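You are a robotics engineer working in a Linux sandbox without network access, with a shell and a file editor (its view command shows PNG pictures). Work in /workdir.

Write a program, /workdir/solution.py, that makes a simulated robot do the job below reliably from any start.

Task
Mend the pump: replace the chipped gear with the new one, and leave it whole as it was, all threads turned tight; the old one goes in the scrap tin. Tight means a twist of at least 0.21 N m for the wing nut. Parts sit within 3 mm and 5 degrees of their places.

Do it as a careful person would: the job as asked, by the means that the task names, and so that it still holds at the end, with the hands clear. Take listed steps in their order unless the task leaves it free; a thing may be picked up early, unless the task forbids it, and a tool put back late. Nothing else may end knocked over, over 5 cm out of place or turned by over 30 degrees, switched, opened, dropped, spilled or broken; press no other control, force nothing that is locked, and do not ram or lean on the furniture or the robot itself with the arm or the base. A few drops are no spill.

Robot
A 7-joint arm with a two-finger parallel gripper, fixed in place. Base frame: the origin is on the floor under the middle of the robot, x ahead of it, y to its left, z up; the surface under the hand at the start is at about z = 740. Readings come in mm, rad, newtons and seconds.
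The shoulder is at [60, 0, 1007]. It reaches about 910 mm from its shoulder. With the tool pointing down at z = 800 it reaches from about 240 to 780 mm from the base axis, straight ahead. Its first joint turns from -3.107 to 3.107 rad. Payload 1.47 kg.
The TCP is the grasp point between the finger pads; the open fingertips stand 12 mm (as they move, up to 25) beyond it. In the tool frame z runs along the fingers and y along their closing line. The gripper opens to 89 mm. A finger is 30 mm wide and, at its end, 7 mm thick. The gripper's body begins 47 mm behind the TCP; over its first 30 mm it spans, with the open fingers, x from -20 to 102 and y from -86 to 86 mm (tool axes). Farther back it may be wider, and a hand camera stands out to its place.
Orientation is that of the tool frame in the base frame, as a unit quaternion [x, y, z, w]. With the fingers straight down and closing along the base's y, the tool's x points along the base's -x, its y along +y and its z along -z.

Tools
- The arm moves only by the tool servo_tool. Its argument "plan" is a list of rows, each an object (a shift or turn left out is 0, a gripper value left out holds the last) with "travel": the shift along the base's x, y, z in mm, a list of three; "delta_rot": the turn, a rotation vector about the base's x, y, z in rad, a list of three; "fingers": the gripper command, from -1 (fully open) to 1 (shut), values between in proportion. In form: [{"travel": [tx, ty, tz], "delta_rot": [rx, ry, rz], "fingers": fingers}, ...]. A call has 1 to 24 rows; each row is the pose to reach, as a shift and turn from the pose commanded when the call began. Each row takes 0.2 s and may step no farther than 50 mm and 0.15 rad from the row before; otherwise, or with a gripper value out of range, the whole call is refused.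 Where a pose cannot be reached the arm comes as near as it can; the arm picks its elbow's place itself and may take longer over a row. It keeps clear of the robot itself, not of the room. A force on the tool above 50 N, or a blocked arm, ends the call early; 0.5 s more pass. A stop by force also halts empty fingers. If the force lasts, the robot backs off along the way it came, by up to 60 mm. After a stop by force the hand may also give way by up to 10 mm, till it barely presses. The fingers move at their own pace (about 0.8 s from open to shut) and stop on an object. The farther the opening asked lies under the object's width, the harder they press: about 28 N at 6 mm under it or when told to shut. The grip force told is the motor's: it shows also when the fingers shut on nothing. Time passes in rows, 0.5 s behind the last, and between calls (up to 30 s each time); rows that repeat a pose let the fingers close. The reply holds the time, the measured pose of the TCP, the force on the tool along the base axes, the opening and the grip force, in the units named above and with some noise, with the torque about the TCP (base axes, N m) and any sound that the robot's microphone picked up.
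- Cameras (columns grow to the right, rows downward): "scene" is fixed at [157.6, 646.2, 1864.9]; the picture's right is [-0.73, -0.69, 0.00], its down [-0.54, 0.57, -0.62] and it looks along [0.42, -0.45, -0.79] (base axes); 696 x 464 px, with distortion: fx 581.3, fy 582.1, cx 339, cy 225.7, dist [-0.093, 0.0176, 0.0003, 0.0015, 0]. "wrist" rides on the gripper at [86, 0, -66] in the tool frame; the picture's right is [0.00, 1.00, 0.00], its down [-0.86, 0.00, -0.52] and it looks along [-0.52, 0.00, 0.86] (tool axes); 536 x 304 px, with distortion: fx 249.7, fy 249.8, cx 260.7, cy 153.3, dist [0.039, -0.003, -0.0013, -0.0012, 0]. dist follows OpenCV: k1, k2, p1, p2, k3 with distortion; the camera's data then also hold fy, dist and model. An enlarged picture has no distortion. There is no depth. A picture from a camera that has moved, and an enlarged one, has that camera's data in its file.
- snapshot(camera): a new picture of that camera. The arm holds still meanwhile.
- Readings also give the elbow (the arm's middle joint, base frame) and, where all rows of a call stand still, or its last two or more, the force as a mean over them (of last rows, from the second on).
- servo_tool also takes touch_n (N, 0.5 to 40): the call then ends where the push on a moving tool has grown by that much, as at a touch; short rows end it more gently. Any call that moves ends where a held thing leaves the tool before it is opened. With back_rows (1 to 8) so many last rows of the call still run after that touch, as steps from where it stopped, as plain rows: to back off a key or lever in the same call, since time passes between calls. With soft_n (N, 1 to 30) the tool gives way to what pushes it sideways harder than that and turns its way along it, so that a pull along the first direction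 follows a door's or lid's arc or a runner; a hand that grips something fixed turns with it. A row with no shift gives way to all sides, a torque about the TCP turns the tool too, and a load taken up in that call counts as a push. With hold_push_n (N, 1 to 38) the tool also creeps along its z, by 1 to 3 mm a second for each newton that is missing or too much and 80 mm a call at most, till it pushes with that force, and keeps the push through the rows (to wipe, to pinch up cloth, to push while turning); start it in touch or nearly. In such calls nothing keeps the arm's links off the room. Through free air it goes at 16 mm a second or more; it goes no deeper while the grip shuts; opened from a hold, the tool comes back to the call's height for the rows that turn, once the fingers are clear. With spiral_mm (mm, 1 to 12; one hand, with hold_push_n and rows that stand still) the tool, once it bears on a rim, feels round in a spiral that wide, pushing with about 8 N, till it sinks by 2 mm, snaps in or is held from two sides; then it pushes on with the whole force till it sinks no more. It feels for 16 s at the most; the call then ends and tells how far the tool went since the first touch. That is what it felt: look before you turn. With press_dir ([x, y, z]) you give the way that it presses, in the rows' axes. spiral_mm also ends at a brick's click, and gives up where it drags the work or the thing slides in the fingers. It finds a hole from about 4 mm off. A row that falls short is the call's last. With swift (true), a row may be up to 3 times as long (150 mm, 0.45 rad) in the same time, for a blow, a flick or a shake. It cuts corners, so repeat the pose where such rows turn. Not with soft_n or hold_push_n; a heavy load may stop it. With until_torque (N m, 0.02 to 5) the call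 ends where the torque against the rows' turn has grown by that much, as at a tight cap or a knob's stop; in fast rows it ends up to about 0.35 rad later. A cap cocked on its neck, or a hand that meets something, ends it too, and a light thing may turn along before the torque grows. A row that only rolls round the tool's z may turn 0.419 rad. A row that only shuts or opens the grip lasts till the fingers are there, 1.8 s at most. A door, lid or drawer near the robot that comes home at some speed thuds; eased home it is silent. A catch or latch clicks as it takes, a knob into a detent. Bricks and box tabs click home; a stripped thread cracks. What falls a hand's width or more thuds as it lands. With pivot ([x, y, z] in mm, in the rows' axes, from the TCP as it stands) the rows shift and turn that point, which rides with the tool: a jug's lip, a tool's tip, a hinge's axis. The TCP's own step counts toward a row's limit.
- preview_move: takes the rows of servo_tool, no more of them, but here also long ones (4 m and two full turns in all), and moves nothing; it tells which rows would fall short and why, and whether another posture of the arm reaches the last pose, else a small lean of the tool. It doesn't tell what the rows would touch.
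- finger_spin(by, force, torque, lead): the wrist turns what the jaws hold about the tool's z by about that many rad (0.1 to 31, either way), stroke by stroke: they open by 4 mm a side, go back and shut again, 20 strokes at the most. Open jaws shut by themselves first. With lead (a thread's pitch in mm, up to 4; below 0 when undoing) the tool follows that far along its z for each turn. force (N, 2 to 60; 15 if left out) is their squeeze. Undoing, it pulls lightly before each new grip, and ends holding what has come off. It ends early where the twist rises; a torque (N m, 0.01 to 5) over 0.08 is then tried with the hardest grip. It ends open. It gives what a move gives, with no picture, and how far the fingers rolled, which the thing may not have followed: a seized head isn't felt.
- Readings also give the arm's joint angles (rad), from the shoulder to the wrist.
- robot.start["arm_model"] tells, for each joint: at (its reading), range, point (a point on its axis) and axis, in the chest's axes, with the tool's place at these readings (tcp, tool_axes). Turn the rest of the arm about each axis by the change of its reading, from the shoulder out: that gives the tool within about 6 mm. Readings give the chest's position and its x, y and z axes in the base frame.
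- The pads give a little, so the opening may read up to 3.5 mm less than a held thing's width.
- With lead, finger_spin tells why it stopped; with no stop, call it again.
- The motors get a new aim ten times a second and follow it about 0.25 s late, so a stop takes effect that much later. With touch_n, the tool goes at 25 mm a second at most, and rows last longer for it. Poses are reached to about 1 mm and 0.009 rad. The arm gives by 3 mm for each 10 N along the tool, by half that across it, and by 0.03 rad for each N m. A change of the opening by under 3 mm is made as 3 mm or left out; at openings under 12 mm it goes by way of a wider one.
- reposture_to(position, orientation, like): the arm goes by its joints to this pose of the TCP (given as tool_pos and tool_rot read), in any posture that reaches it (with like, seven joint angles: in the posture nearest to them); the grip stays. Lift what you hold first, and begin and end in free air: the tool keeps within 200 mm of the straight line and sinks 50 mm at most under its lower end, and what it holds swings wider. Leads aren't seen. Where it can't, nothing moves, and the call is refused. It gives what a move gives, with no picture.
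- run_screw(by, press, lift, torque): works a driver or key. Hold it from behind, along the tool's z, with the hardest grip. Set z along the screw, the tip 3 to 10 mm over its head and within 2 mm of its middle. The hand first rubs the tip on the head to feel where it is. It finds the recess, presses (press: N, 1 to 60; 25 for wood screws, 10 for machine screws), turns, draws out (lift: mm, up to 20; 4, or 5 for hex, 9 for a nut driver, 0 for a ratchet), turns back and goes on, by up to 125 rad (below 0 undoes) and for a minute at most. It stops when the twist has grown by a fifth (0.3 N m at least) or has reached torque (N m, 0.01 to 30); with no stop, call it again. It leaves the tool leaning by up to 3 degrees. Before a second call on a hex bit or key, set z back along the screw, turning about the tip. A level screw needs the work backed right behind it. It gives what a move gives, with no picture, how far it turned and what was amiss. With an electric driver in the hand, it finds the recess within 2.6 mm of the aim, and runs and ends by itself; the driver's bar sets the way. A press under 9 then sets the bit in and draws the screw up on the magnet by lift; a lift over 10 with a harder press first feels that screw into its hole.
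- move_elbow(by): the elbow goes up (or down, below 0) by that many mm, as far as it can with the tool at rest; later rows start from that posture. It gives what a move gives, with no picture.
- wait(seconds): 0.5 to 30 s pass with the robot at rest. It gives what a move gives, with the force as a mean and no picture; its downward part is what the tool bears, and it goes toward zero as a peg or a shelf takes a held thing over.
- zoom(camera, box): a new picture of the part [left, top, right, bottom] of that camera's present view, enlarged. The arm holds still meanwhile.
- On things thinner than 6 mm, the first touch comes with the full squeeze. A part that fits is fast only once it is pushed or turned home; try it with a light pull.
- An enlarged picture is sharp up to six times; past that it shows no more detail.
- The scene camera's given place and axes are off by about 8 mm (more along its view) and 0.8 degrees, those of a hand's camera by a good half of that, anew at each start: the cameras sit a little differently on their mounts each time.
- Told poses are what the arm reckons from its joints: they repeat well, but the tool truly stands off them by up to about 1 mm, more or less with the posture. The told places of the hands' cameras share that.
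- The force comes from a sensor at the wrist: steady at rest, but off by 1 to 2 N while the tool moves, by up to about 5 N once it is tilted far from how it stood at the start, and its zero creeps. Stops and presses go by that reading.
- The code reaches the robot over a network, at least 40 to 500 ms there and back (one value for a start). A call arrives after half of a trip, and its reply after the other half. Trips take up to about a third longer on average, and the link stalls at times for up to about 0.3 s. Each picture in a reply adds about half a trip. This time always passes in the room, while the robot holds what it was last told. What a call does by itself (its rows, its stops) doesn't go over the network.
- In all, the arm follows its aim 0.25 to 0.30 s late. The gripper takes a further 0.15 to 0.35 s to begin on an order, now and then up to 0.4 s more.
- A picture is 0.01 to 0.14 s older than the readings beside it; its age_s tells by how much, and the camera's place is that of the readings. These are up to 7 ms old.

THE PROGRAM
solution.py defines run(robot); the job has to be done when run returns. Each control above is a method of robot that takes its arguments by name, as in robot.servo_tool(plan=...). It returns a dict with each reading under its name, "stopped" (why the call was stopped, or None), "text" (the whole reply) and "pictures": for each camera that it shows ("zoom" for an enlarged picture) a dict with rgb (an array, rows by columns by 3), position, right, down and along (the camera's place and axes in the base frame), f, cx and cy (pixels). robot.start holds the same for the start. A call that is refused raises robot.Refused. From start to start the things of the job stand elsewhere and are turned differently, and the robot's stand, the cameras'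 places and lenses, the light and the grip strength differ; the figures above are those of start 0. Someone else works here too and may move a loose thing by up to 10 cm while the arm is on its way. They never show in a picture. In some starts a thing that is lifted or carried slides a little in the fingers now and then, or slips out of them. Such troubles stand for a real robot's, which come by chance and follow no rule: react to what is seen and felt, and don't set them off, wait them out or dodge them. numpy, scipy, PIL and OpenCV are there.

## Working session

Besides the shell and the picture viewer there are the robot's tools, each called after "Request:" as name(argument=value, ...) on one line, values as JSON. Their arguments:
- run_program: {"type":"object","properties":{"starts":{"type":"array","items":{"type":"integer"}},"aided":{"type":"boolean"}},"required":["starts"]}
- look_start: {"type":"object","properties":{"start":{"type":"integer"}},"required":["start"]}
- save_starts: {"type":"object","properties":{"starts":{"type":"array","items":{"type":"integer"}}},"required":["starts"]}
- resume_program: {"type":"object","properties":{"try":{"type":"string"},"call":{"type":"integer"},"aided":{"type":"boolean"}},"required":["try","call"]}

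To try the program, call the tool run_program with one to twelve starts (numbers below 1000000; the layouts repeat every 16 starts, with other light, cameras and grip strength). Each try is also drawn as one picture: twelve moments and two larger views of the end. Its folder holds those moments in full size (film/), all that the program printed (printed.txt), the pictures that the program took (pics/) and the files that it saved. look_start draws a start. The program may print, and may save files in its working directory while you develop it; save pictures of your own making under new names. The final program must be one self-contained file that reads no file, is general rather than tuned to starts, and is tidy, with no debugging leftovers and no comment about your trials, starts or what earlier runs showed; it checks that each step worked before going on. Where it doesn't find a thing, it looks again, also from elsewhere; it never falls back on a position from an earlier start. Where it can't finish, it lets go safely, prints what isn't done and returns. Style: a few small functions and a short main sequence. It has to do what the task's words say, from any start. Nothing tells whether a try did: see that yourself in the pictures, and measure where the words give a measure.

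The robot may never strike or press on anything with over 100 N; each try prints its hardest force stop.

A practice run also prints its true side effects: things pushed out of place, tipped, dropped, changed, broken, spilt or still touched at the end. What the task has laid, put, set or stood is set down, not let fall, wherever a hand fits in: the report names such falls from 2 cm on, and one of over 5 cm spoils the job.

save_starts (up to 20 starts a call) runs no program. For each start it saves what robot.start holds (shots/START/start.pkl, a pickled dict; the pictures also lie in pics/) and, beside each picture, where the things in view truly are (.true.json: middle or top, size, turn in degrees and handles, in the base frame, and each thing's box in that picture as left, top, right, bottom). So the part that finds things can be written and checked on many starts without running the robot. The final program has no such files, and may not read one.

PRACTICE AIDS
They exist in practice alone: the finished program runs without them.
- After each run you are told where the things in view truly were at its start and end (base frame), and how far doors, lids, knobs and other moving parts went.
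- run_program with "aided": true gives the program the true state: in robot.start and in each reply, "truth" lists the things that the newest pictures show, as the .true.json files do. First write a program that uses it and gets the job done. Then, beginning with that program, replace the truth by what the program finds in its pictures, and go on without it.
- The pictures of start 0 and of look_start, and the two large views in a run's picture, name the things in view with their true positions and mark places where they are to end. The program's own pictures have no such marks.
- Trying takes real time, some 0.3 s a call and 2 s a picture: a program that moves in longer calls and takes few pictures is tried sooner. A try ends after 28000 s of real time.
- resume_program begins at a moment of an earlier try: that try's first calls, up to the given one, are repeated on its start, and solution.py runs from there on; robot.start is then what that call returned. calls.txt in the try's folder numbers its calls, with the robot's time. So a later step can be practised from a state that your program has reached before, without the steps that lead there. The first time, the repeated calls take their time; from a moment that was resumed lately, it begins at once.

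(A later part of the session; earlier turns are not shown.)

Request:
run_program(starts=[203,204,205,206,207,208,209,210,211,212,213,214])

```text
start 203: the program ran to its end; ended at 1058 s after 504 calls; force stops 0; side effects: none; picture: runs/042_start203/film.png
truly, at the start (base frame, mm): new gear middle [516.0, 150.0, 774.0], turned -112.0 degrees; pump cover middle [585.0, 280.0, 804.0], turned -90.0 degrees; belt pulley middle [585.0, 298.0, 828.0], turned -90.0 degrees; wing nut middle [585.0, 332.0, 813.0], turned -90.0 degrees; wing nut middle [585.0, 228.0, 813.0], turned -90.0 degrees; yellow shaft cap middle [585.0, 298.0, 851.0], turned -90.0 degrees; tin top [575.0, -1.0, 756.0], turned -1.0 degrees; pump body middle [585.0, 280.0, 784.0], turned -90.0 degrees
truly, at the end (base frame, mm): pump cover middle [585.0, 281.0, 804.0], turned -90.0 degrees; belt pulley middle [585.0, 299.0, 828.0], turned -90.0 degrees; wing nut middle [585.0, 333.0, 813.0], turned -161.0 degrees; wing nut middle [585.0, 229.0, 813.0], turned 54.0 degrees; yellow shaft cap middle [585.0, 299.0, 851.0], turned -89.0 degrees; chipped gear middle [575.0, 1.0, 778.0], turned -78.0 degrees; tin top [575.0, 0.0, 756.0], turned -1.0 degrees; pump body middle [585.0, 281.0, 784.0], turned -90.0 degrees; pump parts board middle [625.0, 281.0, 751.0], turned -90.0 degrees; gear pump leaflet middle [898.0, 274.0, 873.0], turned -89.0 degrees
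The wing nut is tight, at 0.32 N m.
Setback: the wing nut slipped out of the fingers.
The wing nut is tight, at 0.35 N m.
The pump is mended.

start 204: the program ran to its end; ended at 969 s after 462 calls; force stops 0; side effects: none; picture: runs/042_start204/film.png
truly, at the start (base frame, mm): new gear middle [590.0, 76.0, 774.0], turned -158.0 degrees; pump cover middle [635.0, 330.0, 804.0], turned -90.0 degrees; belt pulley middle [635.0, 348.0, 828.0], turned -90.0 degrees; wing nut middle [635.0, 382.0, 813.0], turned -90.0 degrees; wing nut middle [635.0, 278.0, 813.0], turned -90.0 degrees; yellow shaft cap middle [635.0, 348.0, 851.0], turned -90.0 degrees; tin top [740.0, 80.0, 756.0], turned -90.0 degrees
truly, at the end (base frame, mm): pump cover middle [635.0, 330.0, 804.0], turned -90.0 degrees; belt pulley middle [635.0, 347.0, 828.0], turned -90.0 degrees; wing nut middle [635.0, 381.0, 813.0], turned -124.0 degrees; wing nut middle [634.0, 277.0, 813.0], turned 51.0 degrees; yellow shaft cap middle [635.0, 347.0, 851.0], turned -89.0 degrees; chipped gear middle [740.0, 79.0, 778.0], turned -73.0 degrees; tin top [740.0, 80.0, 756.0], turned -90.0 degrees; pump body middle [635.0, 329.0, 784.0], turned -90.0 degrees; pump parts board middle [675.0, 330.0, 751.0], turned -90.0 degrees
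The wing nut is tight, at 0.32 N m.
The wing nut is tight, at 0.31 N m.
The pump is mended.

start 205: the program ran to its end; ended at 971 s after 463 calls; force stops 0; side effects: none; picture: runs/042_start205/film.png
truly, at the start (base frame, mm): new gear middle [658.0, -43.0, 774.0], turned -100.0 degrees; pump cover middle [735.0, 130.0, 804.0], turned -90.0 degrees; belt pulley middle [735.0, 148.0, 828.0], turned -90.0 degrees; wing nut middle [735.0, 182.0, 813.0], turned -90.0 degrees; wing nut middle [735.0, 78.0, 813.0], turned -90.0 degrees; yellow shaft cap middle [735.0, 148.0, 851.0], turned -90.0 degrees; tin top [840.0, -120.0, 756.0], turned -90.0 degrees; khaki work shorts middle [529.0, -594.0, 775.0], its own corners (two of the hem, then the upper outer ends) [[515.0, -642.0, 741.0], [636.0, -634.0, 741.0], [646.0, -526.0, 744.0], [497.0, -502.0, 743.0]], the middle of its top edge [601.0, -572.0, 741.0], 17% lying open
truly, at the end (base frame, mm): pump cover middle [736.0, 131.0, 804.0], turned -90.0 degrees; belt pulley middle [736.0, 149.0, 828.0], turned -87.0 degrees; wing nut middle [736.0, 183.0, 813.0], turned -122.0 degrees; wing nut middle [736.0, 79.0, 813.0], turned 52.0 degrees; yellow shaft cap middle [736.0, 149.0, 851.0], turned -90.0 degrees; chipped gear middle [838.0, -117.0, 777.0], turned -9.0 degrees; tin top [841.0, -119.0, 756.0], turned -90.0 degrees; pump body middle [736.0, 131.0, 784.0], turned -90.0 degrees; pump parts board middle [776.0, 131.0, 751.0], turned -90.0 degrees
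The wing nut is tight, at 0.38 N m.
The wing nut is tight, at 0.32 N m.
The pump is mended.

start 206: the program ran to its end; ended at 1103 s after 472 calls; force stops 0; side effects: none; picture: runs/042_start206/film.png
truly, at the start (base frame, mm): new gear middle [452.0, -38.0, 761.0], turned 100.0 degrees; pump cover middle [585.0, 130.0, 804.0], turned -90.0 degrees; belt pulley middle [585.0, 148.0, 828.0], turned -90.0 degrees; wing nut middle [585.0, 182.0, 813.0], turned -90.0 degrees; wing nut middle [585.0, 78.0, 813.0], turned -90.0 degrees; yellow shaft cap middle [585.0, 148.0, 851.0], turned -90.0 degrees; tin top [690.0, -120.0, 756.0], turned -90.0 degrees; scrap tin middle [690.0, -120.0, 767.0], turned -90.0 degrees
truly, at the end (base frame, mm): pump cover middle [584.0, 130.0, 804.0], turned -90.0 degrees; belt pulley middle [584.0, 148.0, 828.0], turned -89.0 degrees; wing nut middle [584.0, 182.0, 813.0], turned -125.0 degrees; wing nut middle [583.0, 78.0, 813.0], turned 39.0 degrees; yellow shaft cap middle [584.0, 148.0, 851.0], turned -92.0 degrees; chipped gear middle [690.0, -119.0, 778.0], turned -72.0 degrees; tin top [690.0, -120.0, 756.0], turned -90.0 degrees; pump body middle [584.0, 130.0, 784.0], turned -90.0 degrees; pump parts board middle [625.0, 130.0, 751.0], turned -90.0 degrees; gear pump leaflet middle [895.0, 130.0, 873.0], turned -90.0 degrees
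Setback: the cover has moved.
The wing nut is tight, at 0.36 N m.
The wing nut is tight, at 0.38 N m.
The pump is mended.

start 207: the program ran to its end; ended at 1074 s after 486 calls; force stops 0; side effects: none; picture: runs/042_start207/film.png
truly, at the start (base frame, mm): new gear middle [531.0, 35.0, 773.0], turned -4.0 degrees; pump cover middle [585.0, 280.0, 804.0], turned -90.0 degrees; belt pulley middle [585.0, 298.0, 828.0], turned -90.0 degrees; wing nut middle [585.0, 332.0, 813.0], turned -90.0 degrees; wing nut middle [585.0, 228.0, 813.0], turned -90.0 degrees; yellow shaft cap middle [585.0, 298.0, 851.0], turned -90.0 degrees; tin top [690.0, 30.0, 756.0], turned -90.0 degrees; pump body middle [585.0, 280.0, 784.0], turned -90.0 degrees; pump parts board middle [625.0, 280.0, 751.0], turned -90.0 degrees
truly, at the end (base frame, mm): pump cover middle [585.0, 280.0, 804.0], turned -90.0 degrees; belt pulley middle [585.0, 298.0, 828.0], turned -91.0 degrees; wing nut middle [585.0, 332.0, 813.0], turned -127.0 degrees; wing nut middle [585.0, 228.0, 813.0], turned 53.0 degrees; yellow shaft cap middle [585.0, 298.0, 851.0], turned -92.0 degrees; chipped gear middle [690.0, 31.0, 778.0], turned -72.0 degrees; tin top [690.0, 30.0, 756.0], turned -90.0 degrees; pump body middle [585.0, 280.0, 784.0], turned -90.0 degrees; pump parts board middle [625.0, 280.0, 751.0], turned -90.0 degrees; gear pump leaflet middle [895.0, 280.0, 873.0], turned -90.0 degrees
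Setback: the cover slipped out of the fingers.
The wing nut is tight, at 0.37 N m.
The wing nut is tight, at 0.35 N m.
The pump is mended.

start 208: the program ran to its end; ended at 1192 s after 511 calls; force stops 0; side effects: none; picture: runs/042_start208/film.png
truly, at the start (base frame, mm): new gear middle [545.0, -81.0, 774.0], turned -129.0 degrees; pump cover middle [585.0, 180.0, 804.0], turned -90.0 degrees; belt pulley middle [585.0, 198.0, 828.0], turned -90.0 degrees; wing nut middle [585.0, 232.0, 813.0], turned -90.0 degrees; wing nut middle [585.0, 128.0, 813.0], turned -90.0 degrees; yellow shaft cap middle [585.0, 198.0, 851.0], turned -90.0 degrees; tin top [690.0, -70.0, 756.0], turned -90.0 degrees; scrap tin middle [690.0, -70.0, 767.0], turned -90.0 degrees; khaki work shorts middle [378.0, -544.0, 775.0], its own corners (two of the hem, then the upper outer ends) [[365.0, -592.0, 741.0], [486.0, -584.0, 741.0], [495.0, -476.0, 744.0], [347.0, -452.0, 743.0]], the middle of its top edge [451.0, -523.0, 741.0], 17% lying open
truly, at the end (base frame, mm): pump cover middle [586.0, 180.0, 804.0], turned -90.0 degrees; belt pulley middle [585.0, 198.0, 828.0], turned -90.0 degrees; wing nut middle [585.0, 232.0, 813.0], turned -120.0 degrees; wing nut middle [585.0, 128.0, 813.0], turned 52.0 degrees; yellow shaft cap middle [585.0, 198.0, 851.0], turned -88.0 degrees; chipped gear middle [690.0, -70.0, 778.0], turned -77.0 degrees; tin top [690.0, -70.0, 756.0], turned -90.0 degrees; pump body middle [585.0, 180.0, 784.0], turned -90.0 degrees; pump parts board middle [625.0, 180.0, 751.0], turned -90.0 degrees; gear pump leaflet middle [893.0, 167.0, 873.0], turned -90.0 degrees
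Setback: the wing nut slipped out of the fingers.
Setback: the cover slipped out of the fingers.
Setback: the cover has moved.
The wing nut is tight, at 0.41 N m.
The wing nut is tight, at 0.33 N m.
The pump is mended.

start 209: the program ran to its end; ended at 1075 s after 492 calls; force stops 0; side effects: none; picture: runs/042_start209/film.png
truly, at the start (base frame, mm): new gear middle [553.0, 68.0, 773.0], turned 121.0 degrees; pump cover middle [635.0, 230.0, 804.0], turned -90.0 degrees; belt pulley middle [635.0, 248.0, 828.0], turned -90.0 degrees; wing nut middle [635.0, 282.0, 813.0], turned -90.0 degrees; wing nut middle [635.0, 178.0, 813.0], turned -90.0 degrees; yellow shaft cap middle [635.0, 248.0, 851.0], turned -90.0 degrees; tin top [740.0, -20.0, 756.0], turned -90.0 degrees
truly, at the end (base frame, mm): pump cover middle [634.0, 230.0, 804.0], turned -90.0 degrees; belt pulley middle [634.0, 248.0, 828.0], turned -86.0 degrees; wing nut middle [634.0, 282.0, 813.0], turned -127.0 degrees; wing nut middle [634.0, 178.0, 813.0], turned 53.0 degrees; yellow shaft cap middle [634.0, 248.0, 851.0], turned -91.0 degrees; chipped gear middle [741.0, -19.0, 778.0], turned -73.0 degrees; tin top [740.0, -20.0, 756.0], turned -90.0 degrees; pump body middle [634.0, 230.0, 784.0], turned -90.0 degrees; pump parts board middle [675.0, 230.0, 751.0], turned -90.0 degrees; gear pump leaflet middle [948.0, 263.0, 873.0], turned -89.0 degrees
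The wing nut is tight, at 0.39 N m.
The wing nut is tight, at 0.41 N m.
The pump is mended.

start 210: the program ran to its end; ended at 976 s after 467 calls; force stops 0; side effects: none; picture: runs/042_start210/film.png
truly, at the start (base frame, mm): new gear middle [559.0, 151.0, 774.0], turned 44.0 degrees; pump cover middle [585.0, 280.0, 804.0], turned -90.0 degrees; belt pulley middle [585.0, 298.0, 828.0], turned -90.0 degrees; wing nut middle [585.0, 332.0, 813.0], turned -90.0 degrees; wing nut middle [585.0, 228.0, 813.0], turned -90.0 degrees; yellow shaft cap middle [585.0, 298.0, 851.0], turned -90.0 degrees; tin top [645.0, 37.0, 756.0], turned 86.0 degrees
truly, at the end (base frame, mm): pump cover middle [586.0, 281.0, 804.0], turned -90.0 degrees; belt pulley middle [586.0, 299.0, 828.0], turned -88.0 degrees; wing nut middle [586.0, 333.0, 813.0], turned -122.0 degrees; wing nut middle [585.0, 229.0, 813.0], turned 56.0 degrees; yellow shaft cap middle [586.0, 299.0, 851.0], turned -90.0 degrees; chipped gear middle [646.0, 37.0, 778.0], turned -72.0 degrees; tin top [645.0, 38.0, 756.0], turned 86.0 degrees; pump body middle [586.0, 281.0, 784.0], turned -90.0 degrees; pump parts board middle [625.0, 281.0, 751.0], turned -90.0 degrees; gear pump leaflet middle [895.0, 276.0, 873.0], turned -90.0 degrees; scrap tin middle [645.0, 38.0, 767.0], turned 86.0 degrees
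Setback: the cover has moved.
The wing nut is tight, at 0.32 N m.
The wing nut is tight, at 0.33 N m.
The pump is mended.

start 211: the program ran to its end; ended at 1098 s after 459 calls; force stops 0; side effects: none; picture: runs/042_start211/film.png
truly, at the start (base frame, mm): new gear middle [493.0, -83.0, 774.0], turned -66.0 degrees; pump cover middle [585.0, 180.0, 804.0], turned -90.0 degrees; belt pulley middle [585.0, 198.0, 828.0], turned -90.0 degrees; wing nut middle [585.0, 232.0, 813.0], turned -90.0 degrees; wing nut middle [585.0, 128.0, 813.0], turned -90.0 degrees; yellow shaft cap middle [585.0, 198.0, 851.0], turned -90.0 degrees; tin top [690.0, -70.0, 756.0], turned -90.0 degrees; pump body middle [585.0, 180.0, 784.0], turned -90.0 degrees; pump parts board middle [625.0, 180.0, 751.0], turned -90.0 degrees
truly, at the end (base frame, mm): pump cover middle [585.0, 180.0, 804.0], turned -90.0 degrees; belt pulley middle [585.0, 198.0, 828.0], turned -90.0 degrees; wing nut middle [585.0, 232.0, 813.0], turned -124.0 degrees; wing nut middle [585.0, 128.0, 813.0], turned 55.0 degrees; yellow shaft cap middle [585.0, 198.0, 851.0], turned -88.0 degrees; chipped gear middle [691.0, -70.0, 778.0], turned -72.0 degrees; tin top [690.0, -70.0, 756.0], turned -90.0 degrees; pump body middle [585.0, 180.0, 784.0], turned -90.0 degrees; pump parts board middle [625.0, 180.0, 751.0], turned -90.0 degrees; gear pump leaflet middle [895.0, 180.0, 873.0], turned -90.0 degrees
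The wing nut is tight, at 0.37 N m.
The wing nut is tight, at 0.33 N m.
The pump is mended.

start 212: the program ran to its end; ended at 959 s after 461 calls; force stops 0; side effects: none; picture: runs/042_start212/film.png
truly, at the start (base frame, mm): new gear middle [517.0, -2.0, 774.0], turned -36.0 degrees; pump cover middle [585.0, 280.0, 804.0], turned -90.0 degrees; belt pulley middle [585.0, 298.0, 828.0], turned -90.0 degrees; wing nut middle [585.0, 332.0, 813.0], turned -90.0 degrees; wing nut middle [585.0, 228.0, 813.0], turned -90.0 degrees; yellow shaft cap middle [585.0, 298.0, 851.0], turned -90.0 degrees; tin top [690.0, 30.0, 756.0], turned -90.0 degrees; pump body middle [585.0, 280.0, 784.0], turned -90.0 degrees; pump parts board middle [625.0, 280.0, 751.0], turned -90.0 degrees
truly, at the end (base frame, mm): pump cover middle [585.0, 281.0, 804.0], turned -90.0 degrees; belt pulley middle [585.0, 299.0, 828.0], turned -89.0 degrees; wing nut middle [585.0, 332.0, 813.0], turned -124.0 degrees; wing nut middle [585.0, 228.0, 813.0], turned 51.0 degrees; yellow shaft cap middle [585.0, 298.0, 851.0], turned -89.0 degrees; chipped gear middle [691.0, 30.0, 778.0], turned -73.0 degrees; tin top [690.0, 30.0, 756.0], turned -90.0 degrees; pump body middle [585.0, 280.0, 784.0], turned -90.0 degrees; pump parts board middle [625.0, 280.0, 751.0], turned -90.0 degrees; gear pump leaflet middle [900.0, 280.0, 873.0], turned -90.0 degrees
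The wing nut is tight, at 0.44 N m.
The wing nut is tight, at 0.35 N m.
The pump is mended.

start 213: the program ran to its end; ended at 1024 s after 493 calls; force stops 0; side effects: none; picture: runs/042_start213/film.png
truly, at the start (base frame, mm): new gear middle [535.0, -93.0, 774.0], turned -109.0 degrees; pump cover middle [585.0, 180.0, 804.0], turned -90.0 degrees; belt pulley middle [585.0, 198.0, 828.0], turned -90.0 degrees; wing nut middle [585.0, 232.0, 813.0], turned -90.0 degrees; wing nut middle [585.0, 128.0, 813.0], turned -90.0 degrees; yellow shaft cap middle [585.0, 198.0, 851.0], turned -90.0 degrees; tin top [690.0, -70.0, 756.0], turned -90.0 degrees; scrap tin middle [690.0, -70.0, 767.0], turned -90.0 degrees
truly, at the end (base frame, mm): pump cover middle [586.0, 180.0, 804.0], turned -90.0 degrees; belt pulley middle [585.0, 198.0, 828.0], turned -97.0 degrees; wing nut middle [585.0, 232.0, 813.0], turned -124.0 degrees; wing nut middle [585.0, 128.0, 813.0], turned 53.0 degrees; yellow shaft cap middle [585.0, 198.0, 851.0], turned -90.0 degrees; chipped gear middle [691.0, -70.0, 778.0], turned -72.0 degrees; tin top [690.0, -70.0, 756.0], turned -90.0 degrees; pump body middle [585.0, 180.0, 784.0], turned -90.0 degrees; pump parts board middle [625.0, 180.0, 751.0], turned -90.0 degrees; gear pump leaflet middle [895.0, 180.0, 873.0], turned -90.0 degrees
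Setback: the wing nut slipped out of the fingers.
The wing nut is tight, at 0.36 N m.
The wing nut is tight, at 0.32 N m.
The pump is mended.

start 214: the program ran to its end; ended at 1109 s after 484 calls; force stops 0; side effects: none; picture: runs/042_start214/film.png
truly, at the start (base frame, mm): new gear middle [584.0, -37.0, 774.0], turned 54.0 degrees; pump cover middle [685.0, 230.0, 804.0], turned -90.0 degrees; belt pulley middle [685.0, 248.0, 828.0], turned -90.0 degrees; wing nut middle [685.0, 282.0, 813.0], turned -90.0 degrees; wing nut middle [685.0, 178.0, 813.0], turned -90.0 degrees; yellow shaft cap middle [685.0, 248.0, 851.0], turned -90.0 degrees; tin top [790.0, -20.0, 756.0], turned -90.0 degrees
truly, at the end (base frame, mm): pump cover middle [686.0, 231.0, 804.0], turned -90.0 degrees; belt pulley middle [686.0, 248.0, 828.0], turned -90.0 degrees; wing nut middle [686.0, 282.0, 813.0], turned -126.0 degrees; wing nut middle [685.0, 178.0, 813.0], turned 51.0 degrees; yellow shaft cap middle [686.0, 248.0, 851.0], turned -90.0 degrees; chipped gear middle [775.0, -19.0, 778.0], turned -72.0 degrees; tin top [791.0, -20.0, 756.0], turned -90.0 degrees; pump body middle [685.0, 230.0, 784.0], turned -90.0 degrees; pump parts board middle [725.0, 230.0, 751.0], turned -90.0 degrees
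Setback: the new gear has moved.
The wing nut is tight, at 0.35 N m.
The wing nut is tight, at 0.37 N m.
The pump is mended.
```

```bash
cd /workdir; export PYTHONDONTWRITEBYTECODE=1; cmp solution.py runs/042_start214/solution.py && cmp solution.py runs/041_start191/solution.py && echo "same file as tried"
cat runs/04[12]_start*/printed.txt | grep -v tight | sort | uniq -c
echo "tries with slips: $(grep -l slipped runs/04[12]_start*/printed.txt | wc -l)"; echo "tries with moved: $(grep -l 'has moved' runs/04[12]_start*/printed.txt | wc -l)"
grep -h -o "0\.[0-9]* N m" runs/04[12]_start*/printed.txt | sort | sed -n '1p;$p;$='
python - <<'E'
import cv2,glob,numpy as np
ims=[]
for d in sorted(glob.glob('runs/042_start*')):
    im=cv2.imread(sorted(glob.glob(d+'/film/*.png'))[-1]); h,w=im.shape[:2]
    im=cv2.resize(im[int(.3*h):int(.95*h),int(.2*w):int(.8*w)],(450,325),interpolation=cv2.INTER_CUBIC)
    cv2.putText(im,d[-3:],(5,20),0,.7,(255,255,255),2); ims.append(im)
cv2.imwrite('dev/ends.png',np.vstack([np.hstack(ims[k:k+4]) for k in (0,4,8)]))
E
```

```text
same file as tried
      3 Setback: the cover has moved.
      2 Setback: the cover slipped out of the fingers.
      4 Setback: the fingers missed the wing nut.
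      2 Setback: the new gear has moved.
      1 Setback: the pulley has moved.
      2 Setback: the pulley slipped out of the fingers.
      1 Setback: the shaft cap has moved.
      1 Setback: the shaft cap slipped out of the fingers.
      2 Setback: the wing nut has moved.
      6 Setback: the wing nut slipped out of the fingers.
     24 The pump is mended.
tries with slips: 6
tries with moved: 9
0.31 N m
0.44 N m
48
```

View /workdir/dev/ends.png

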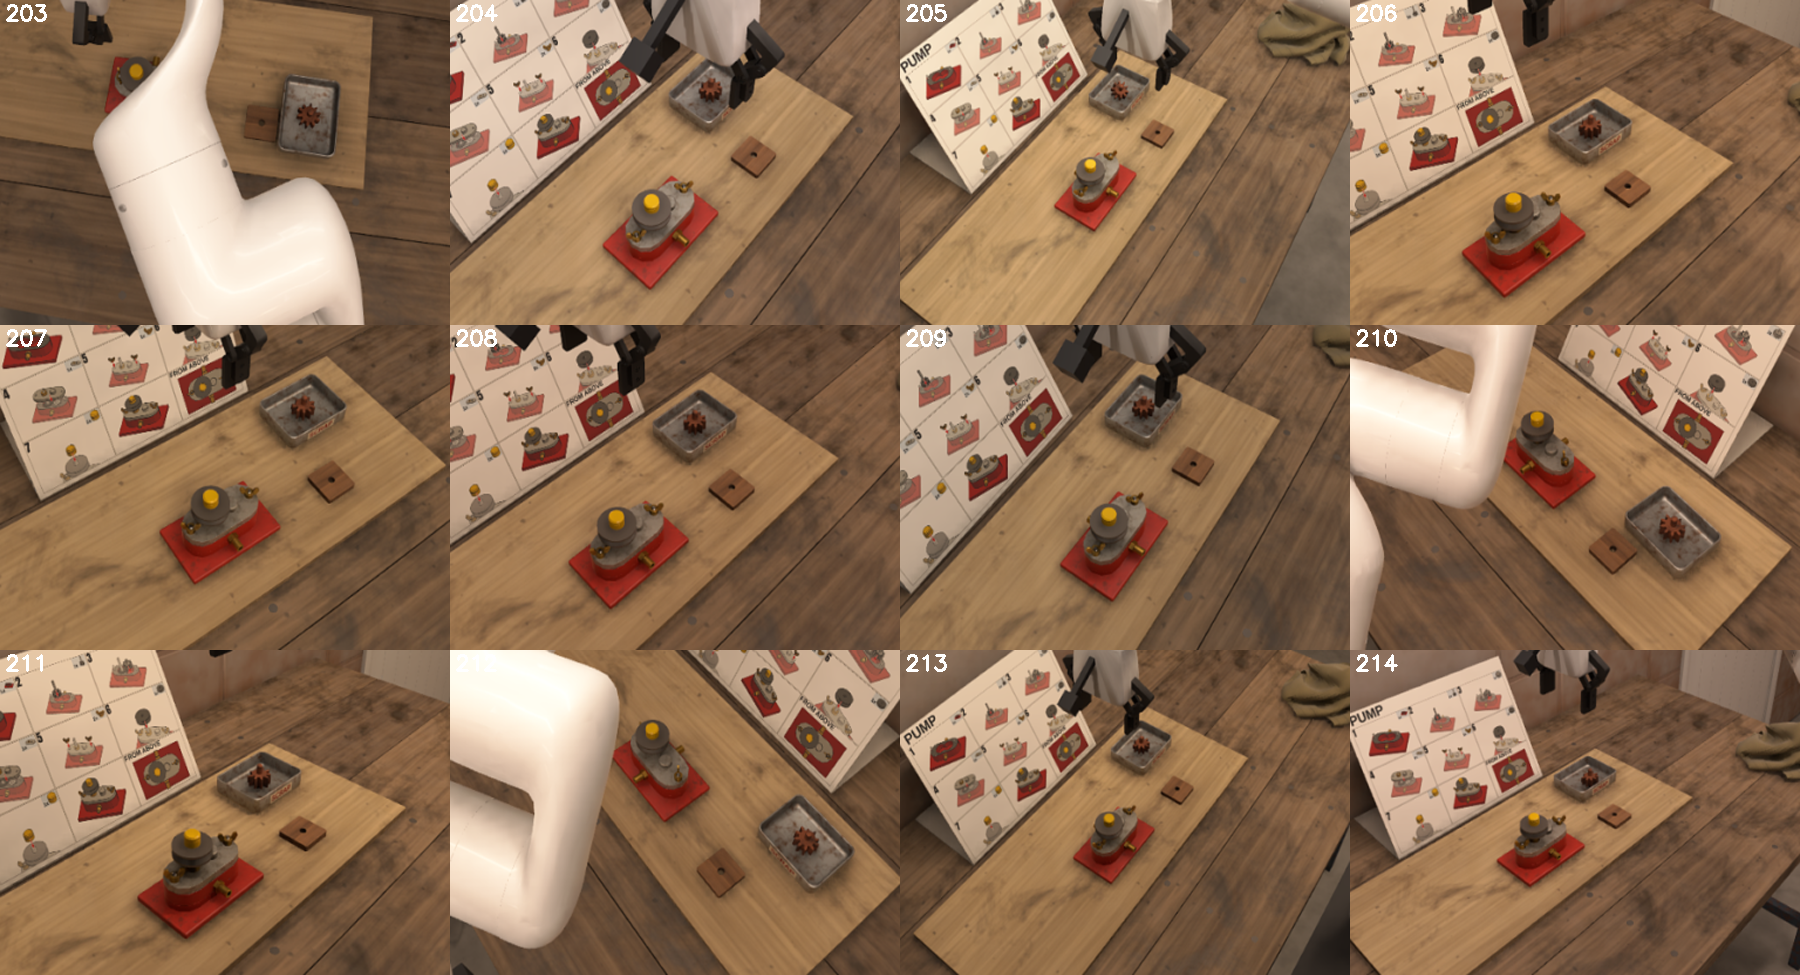

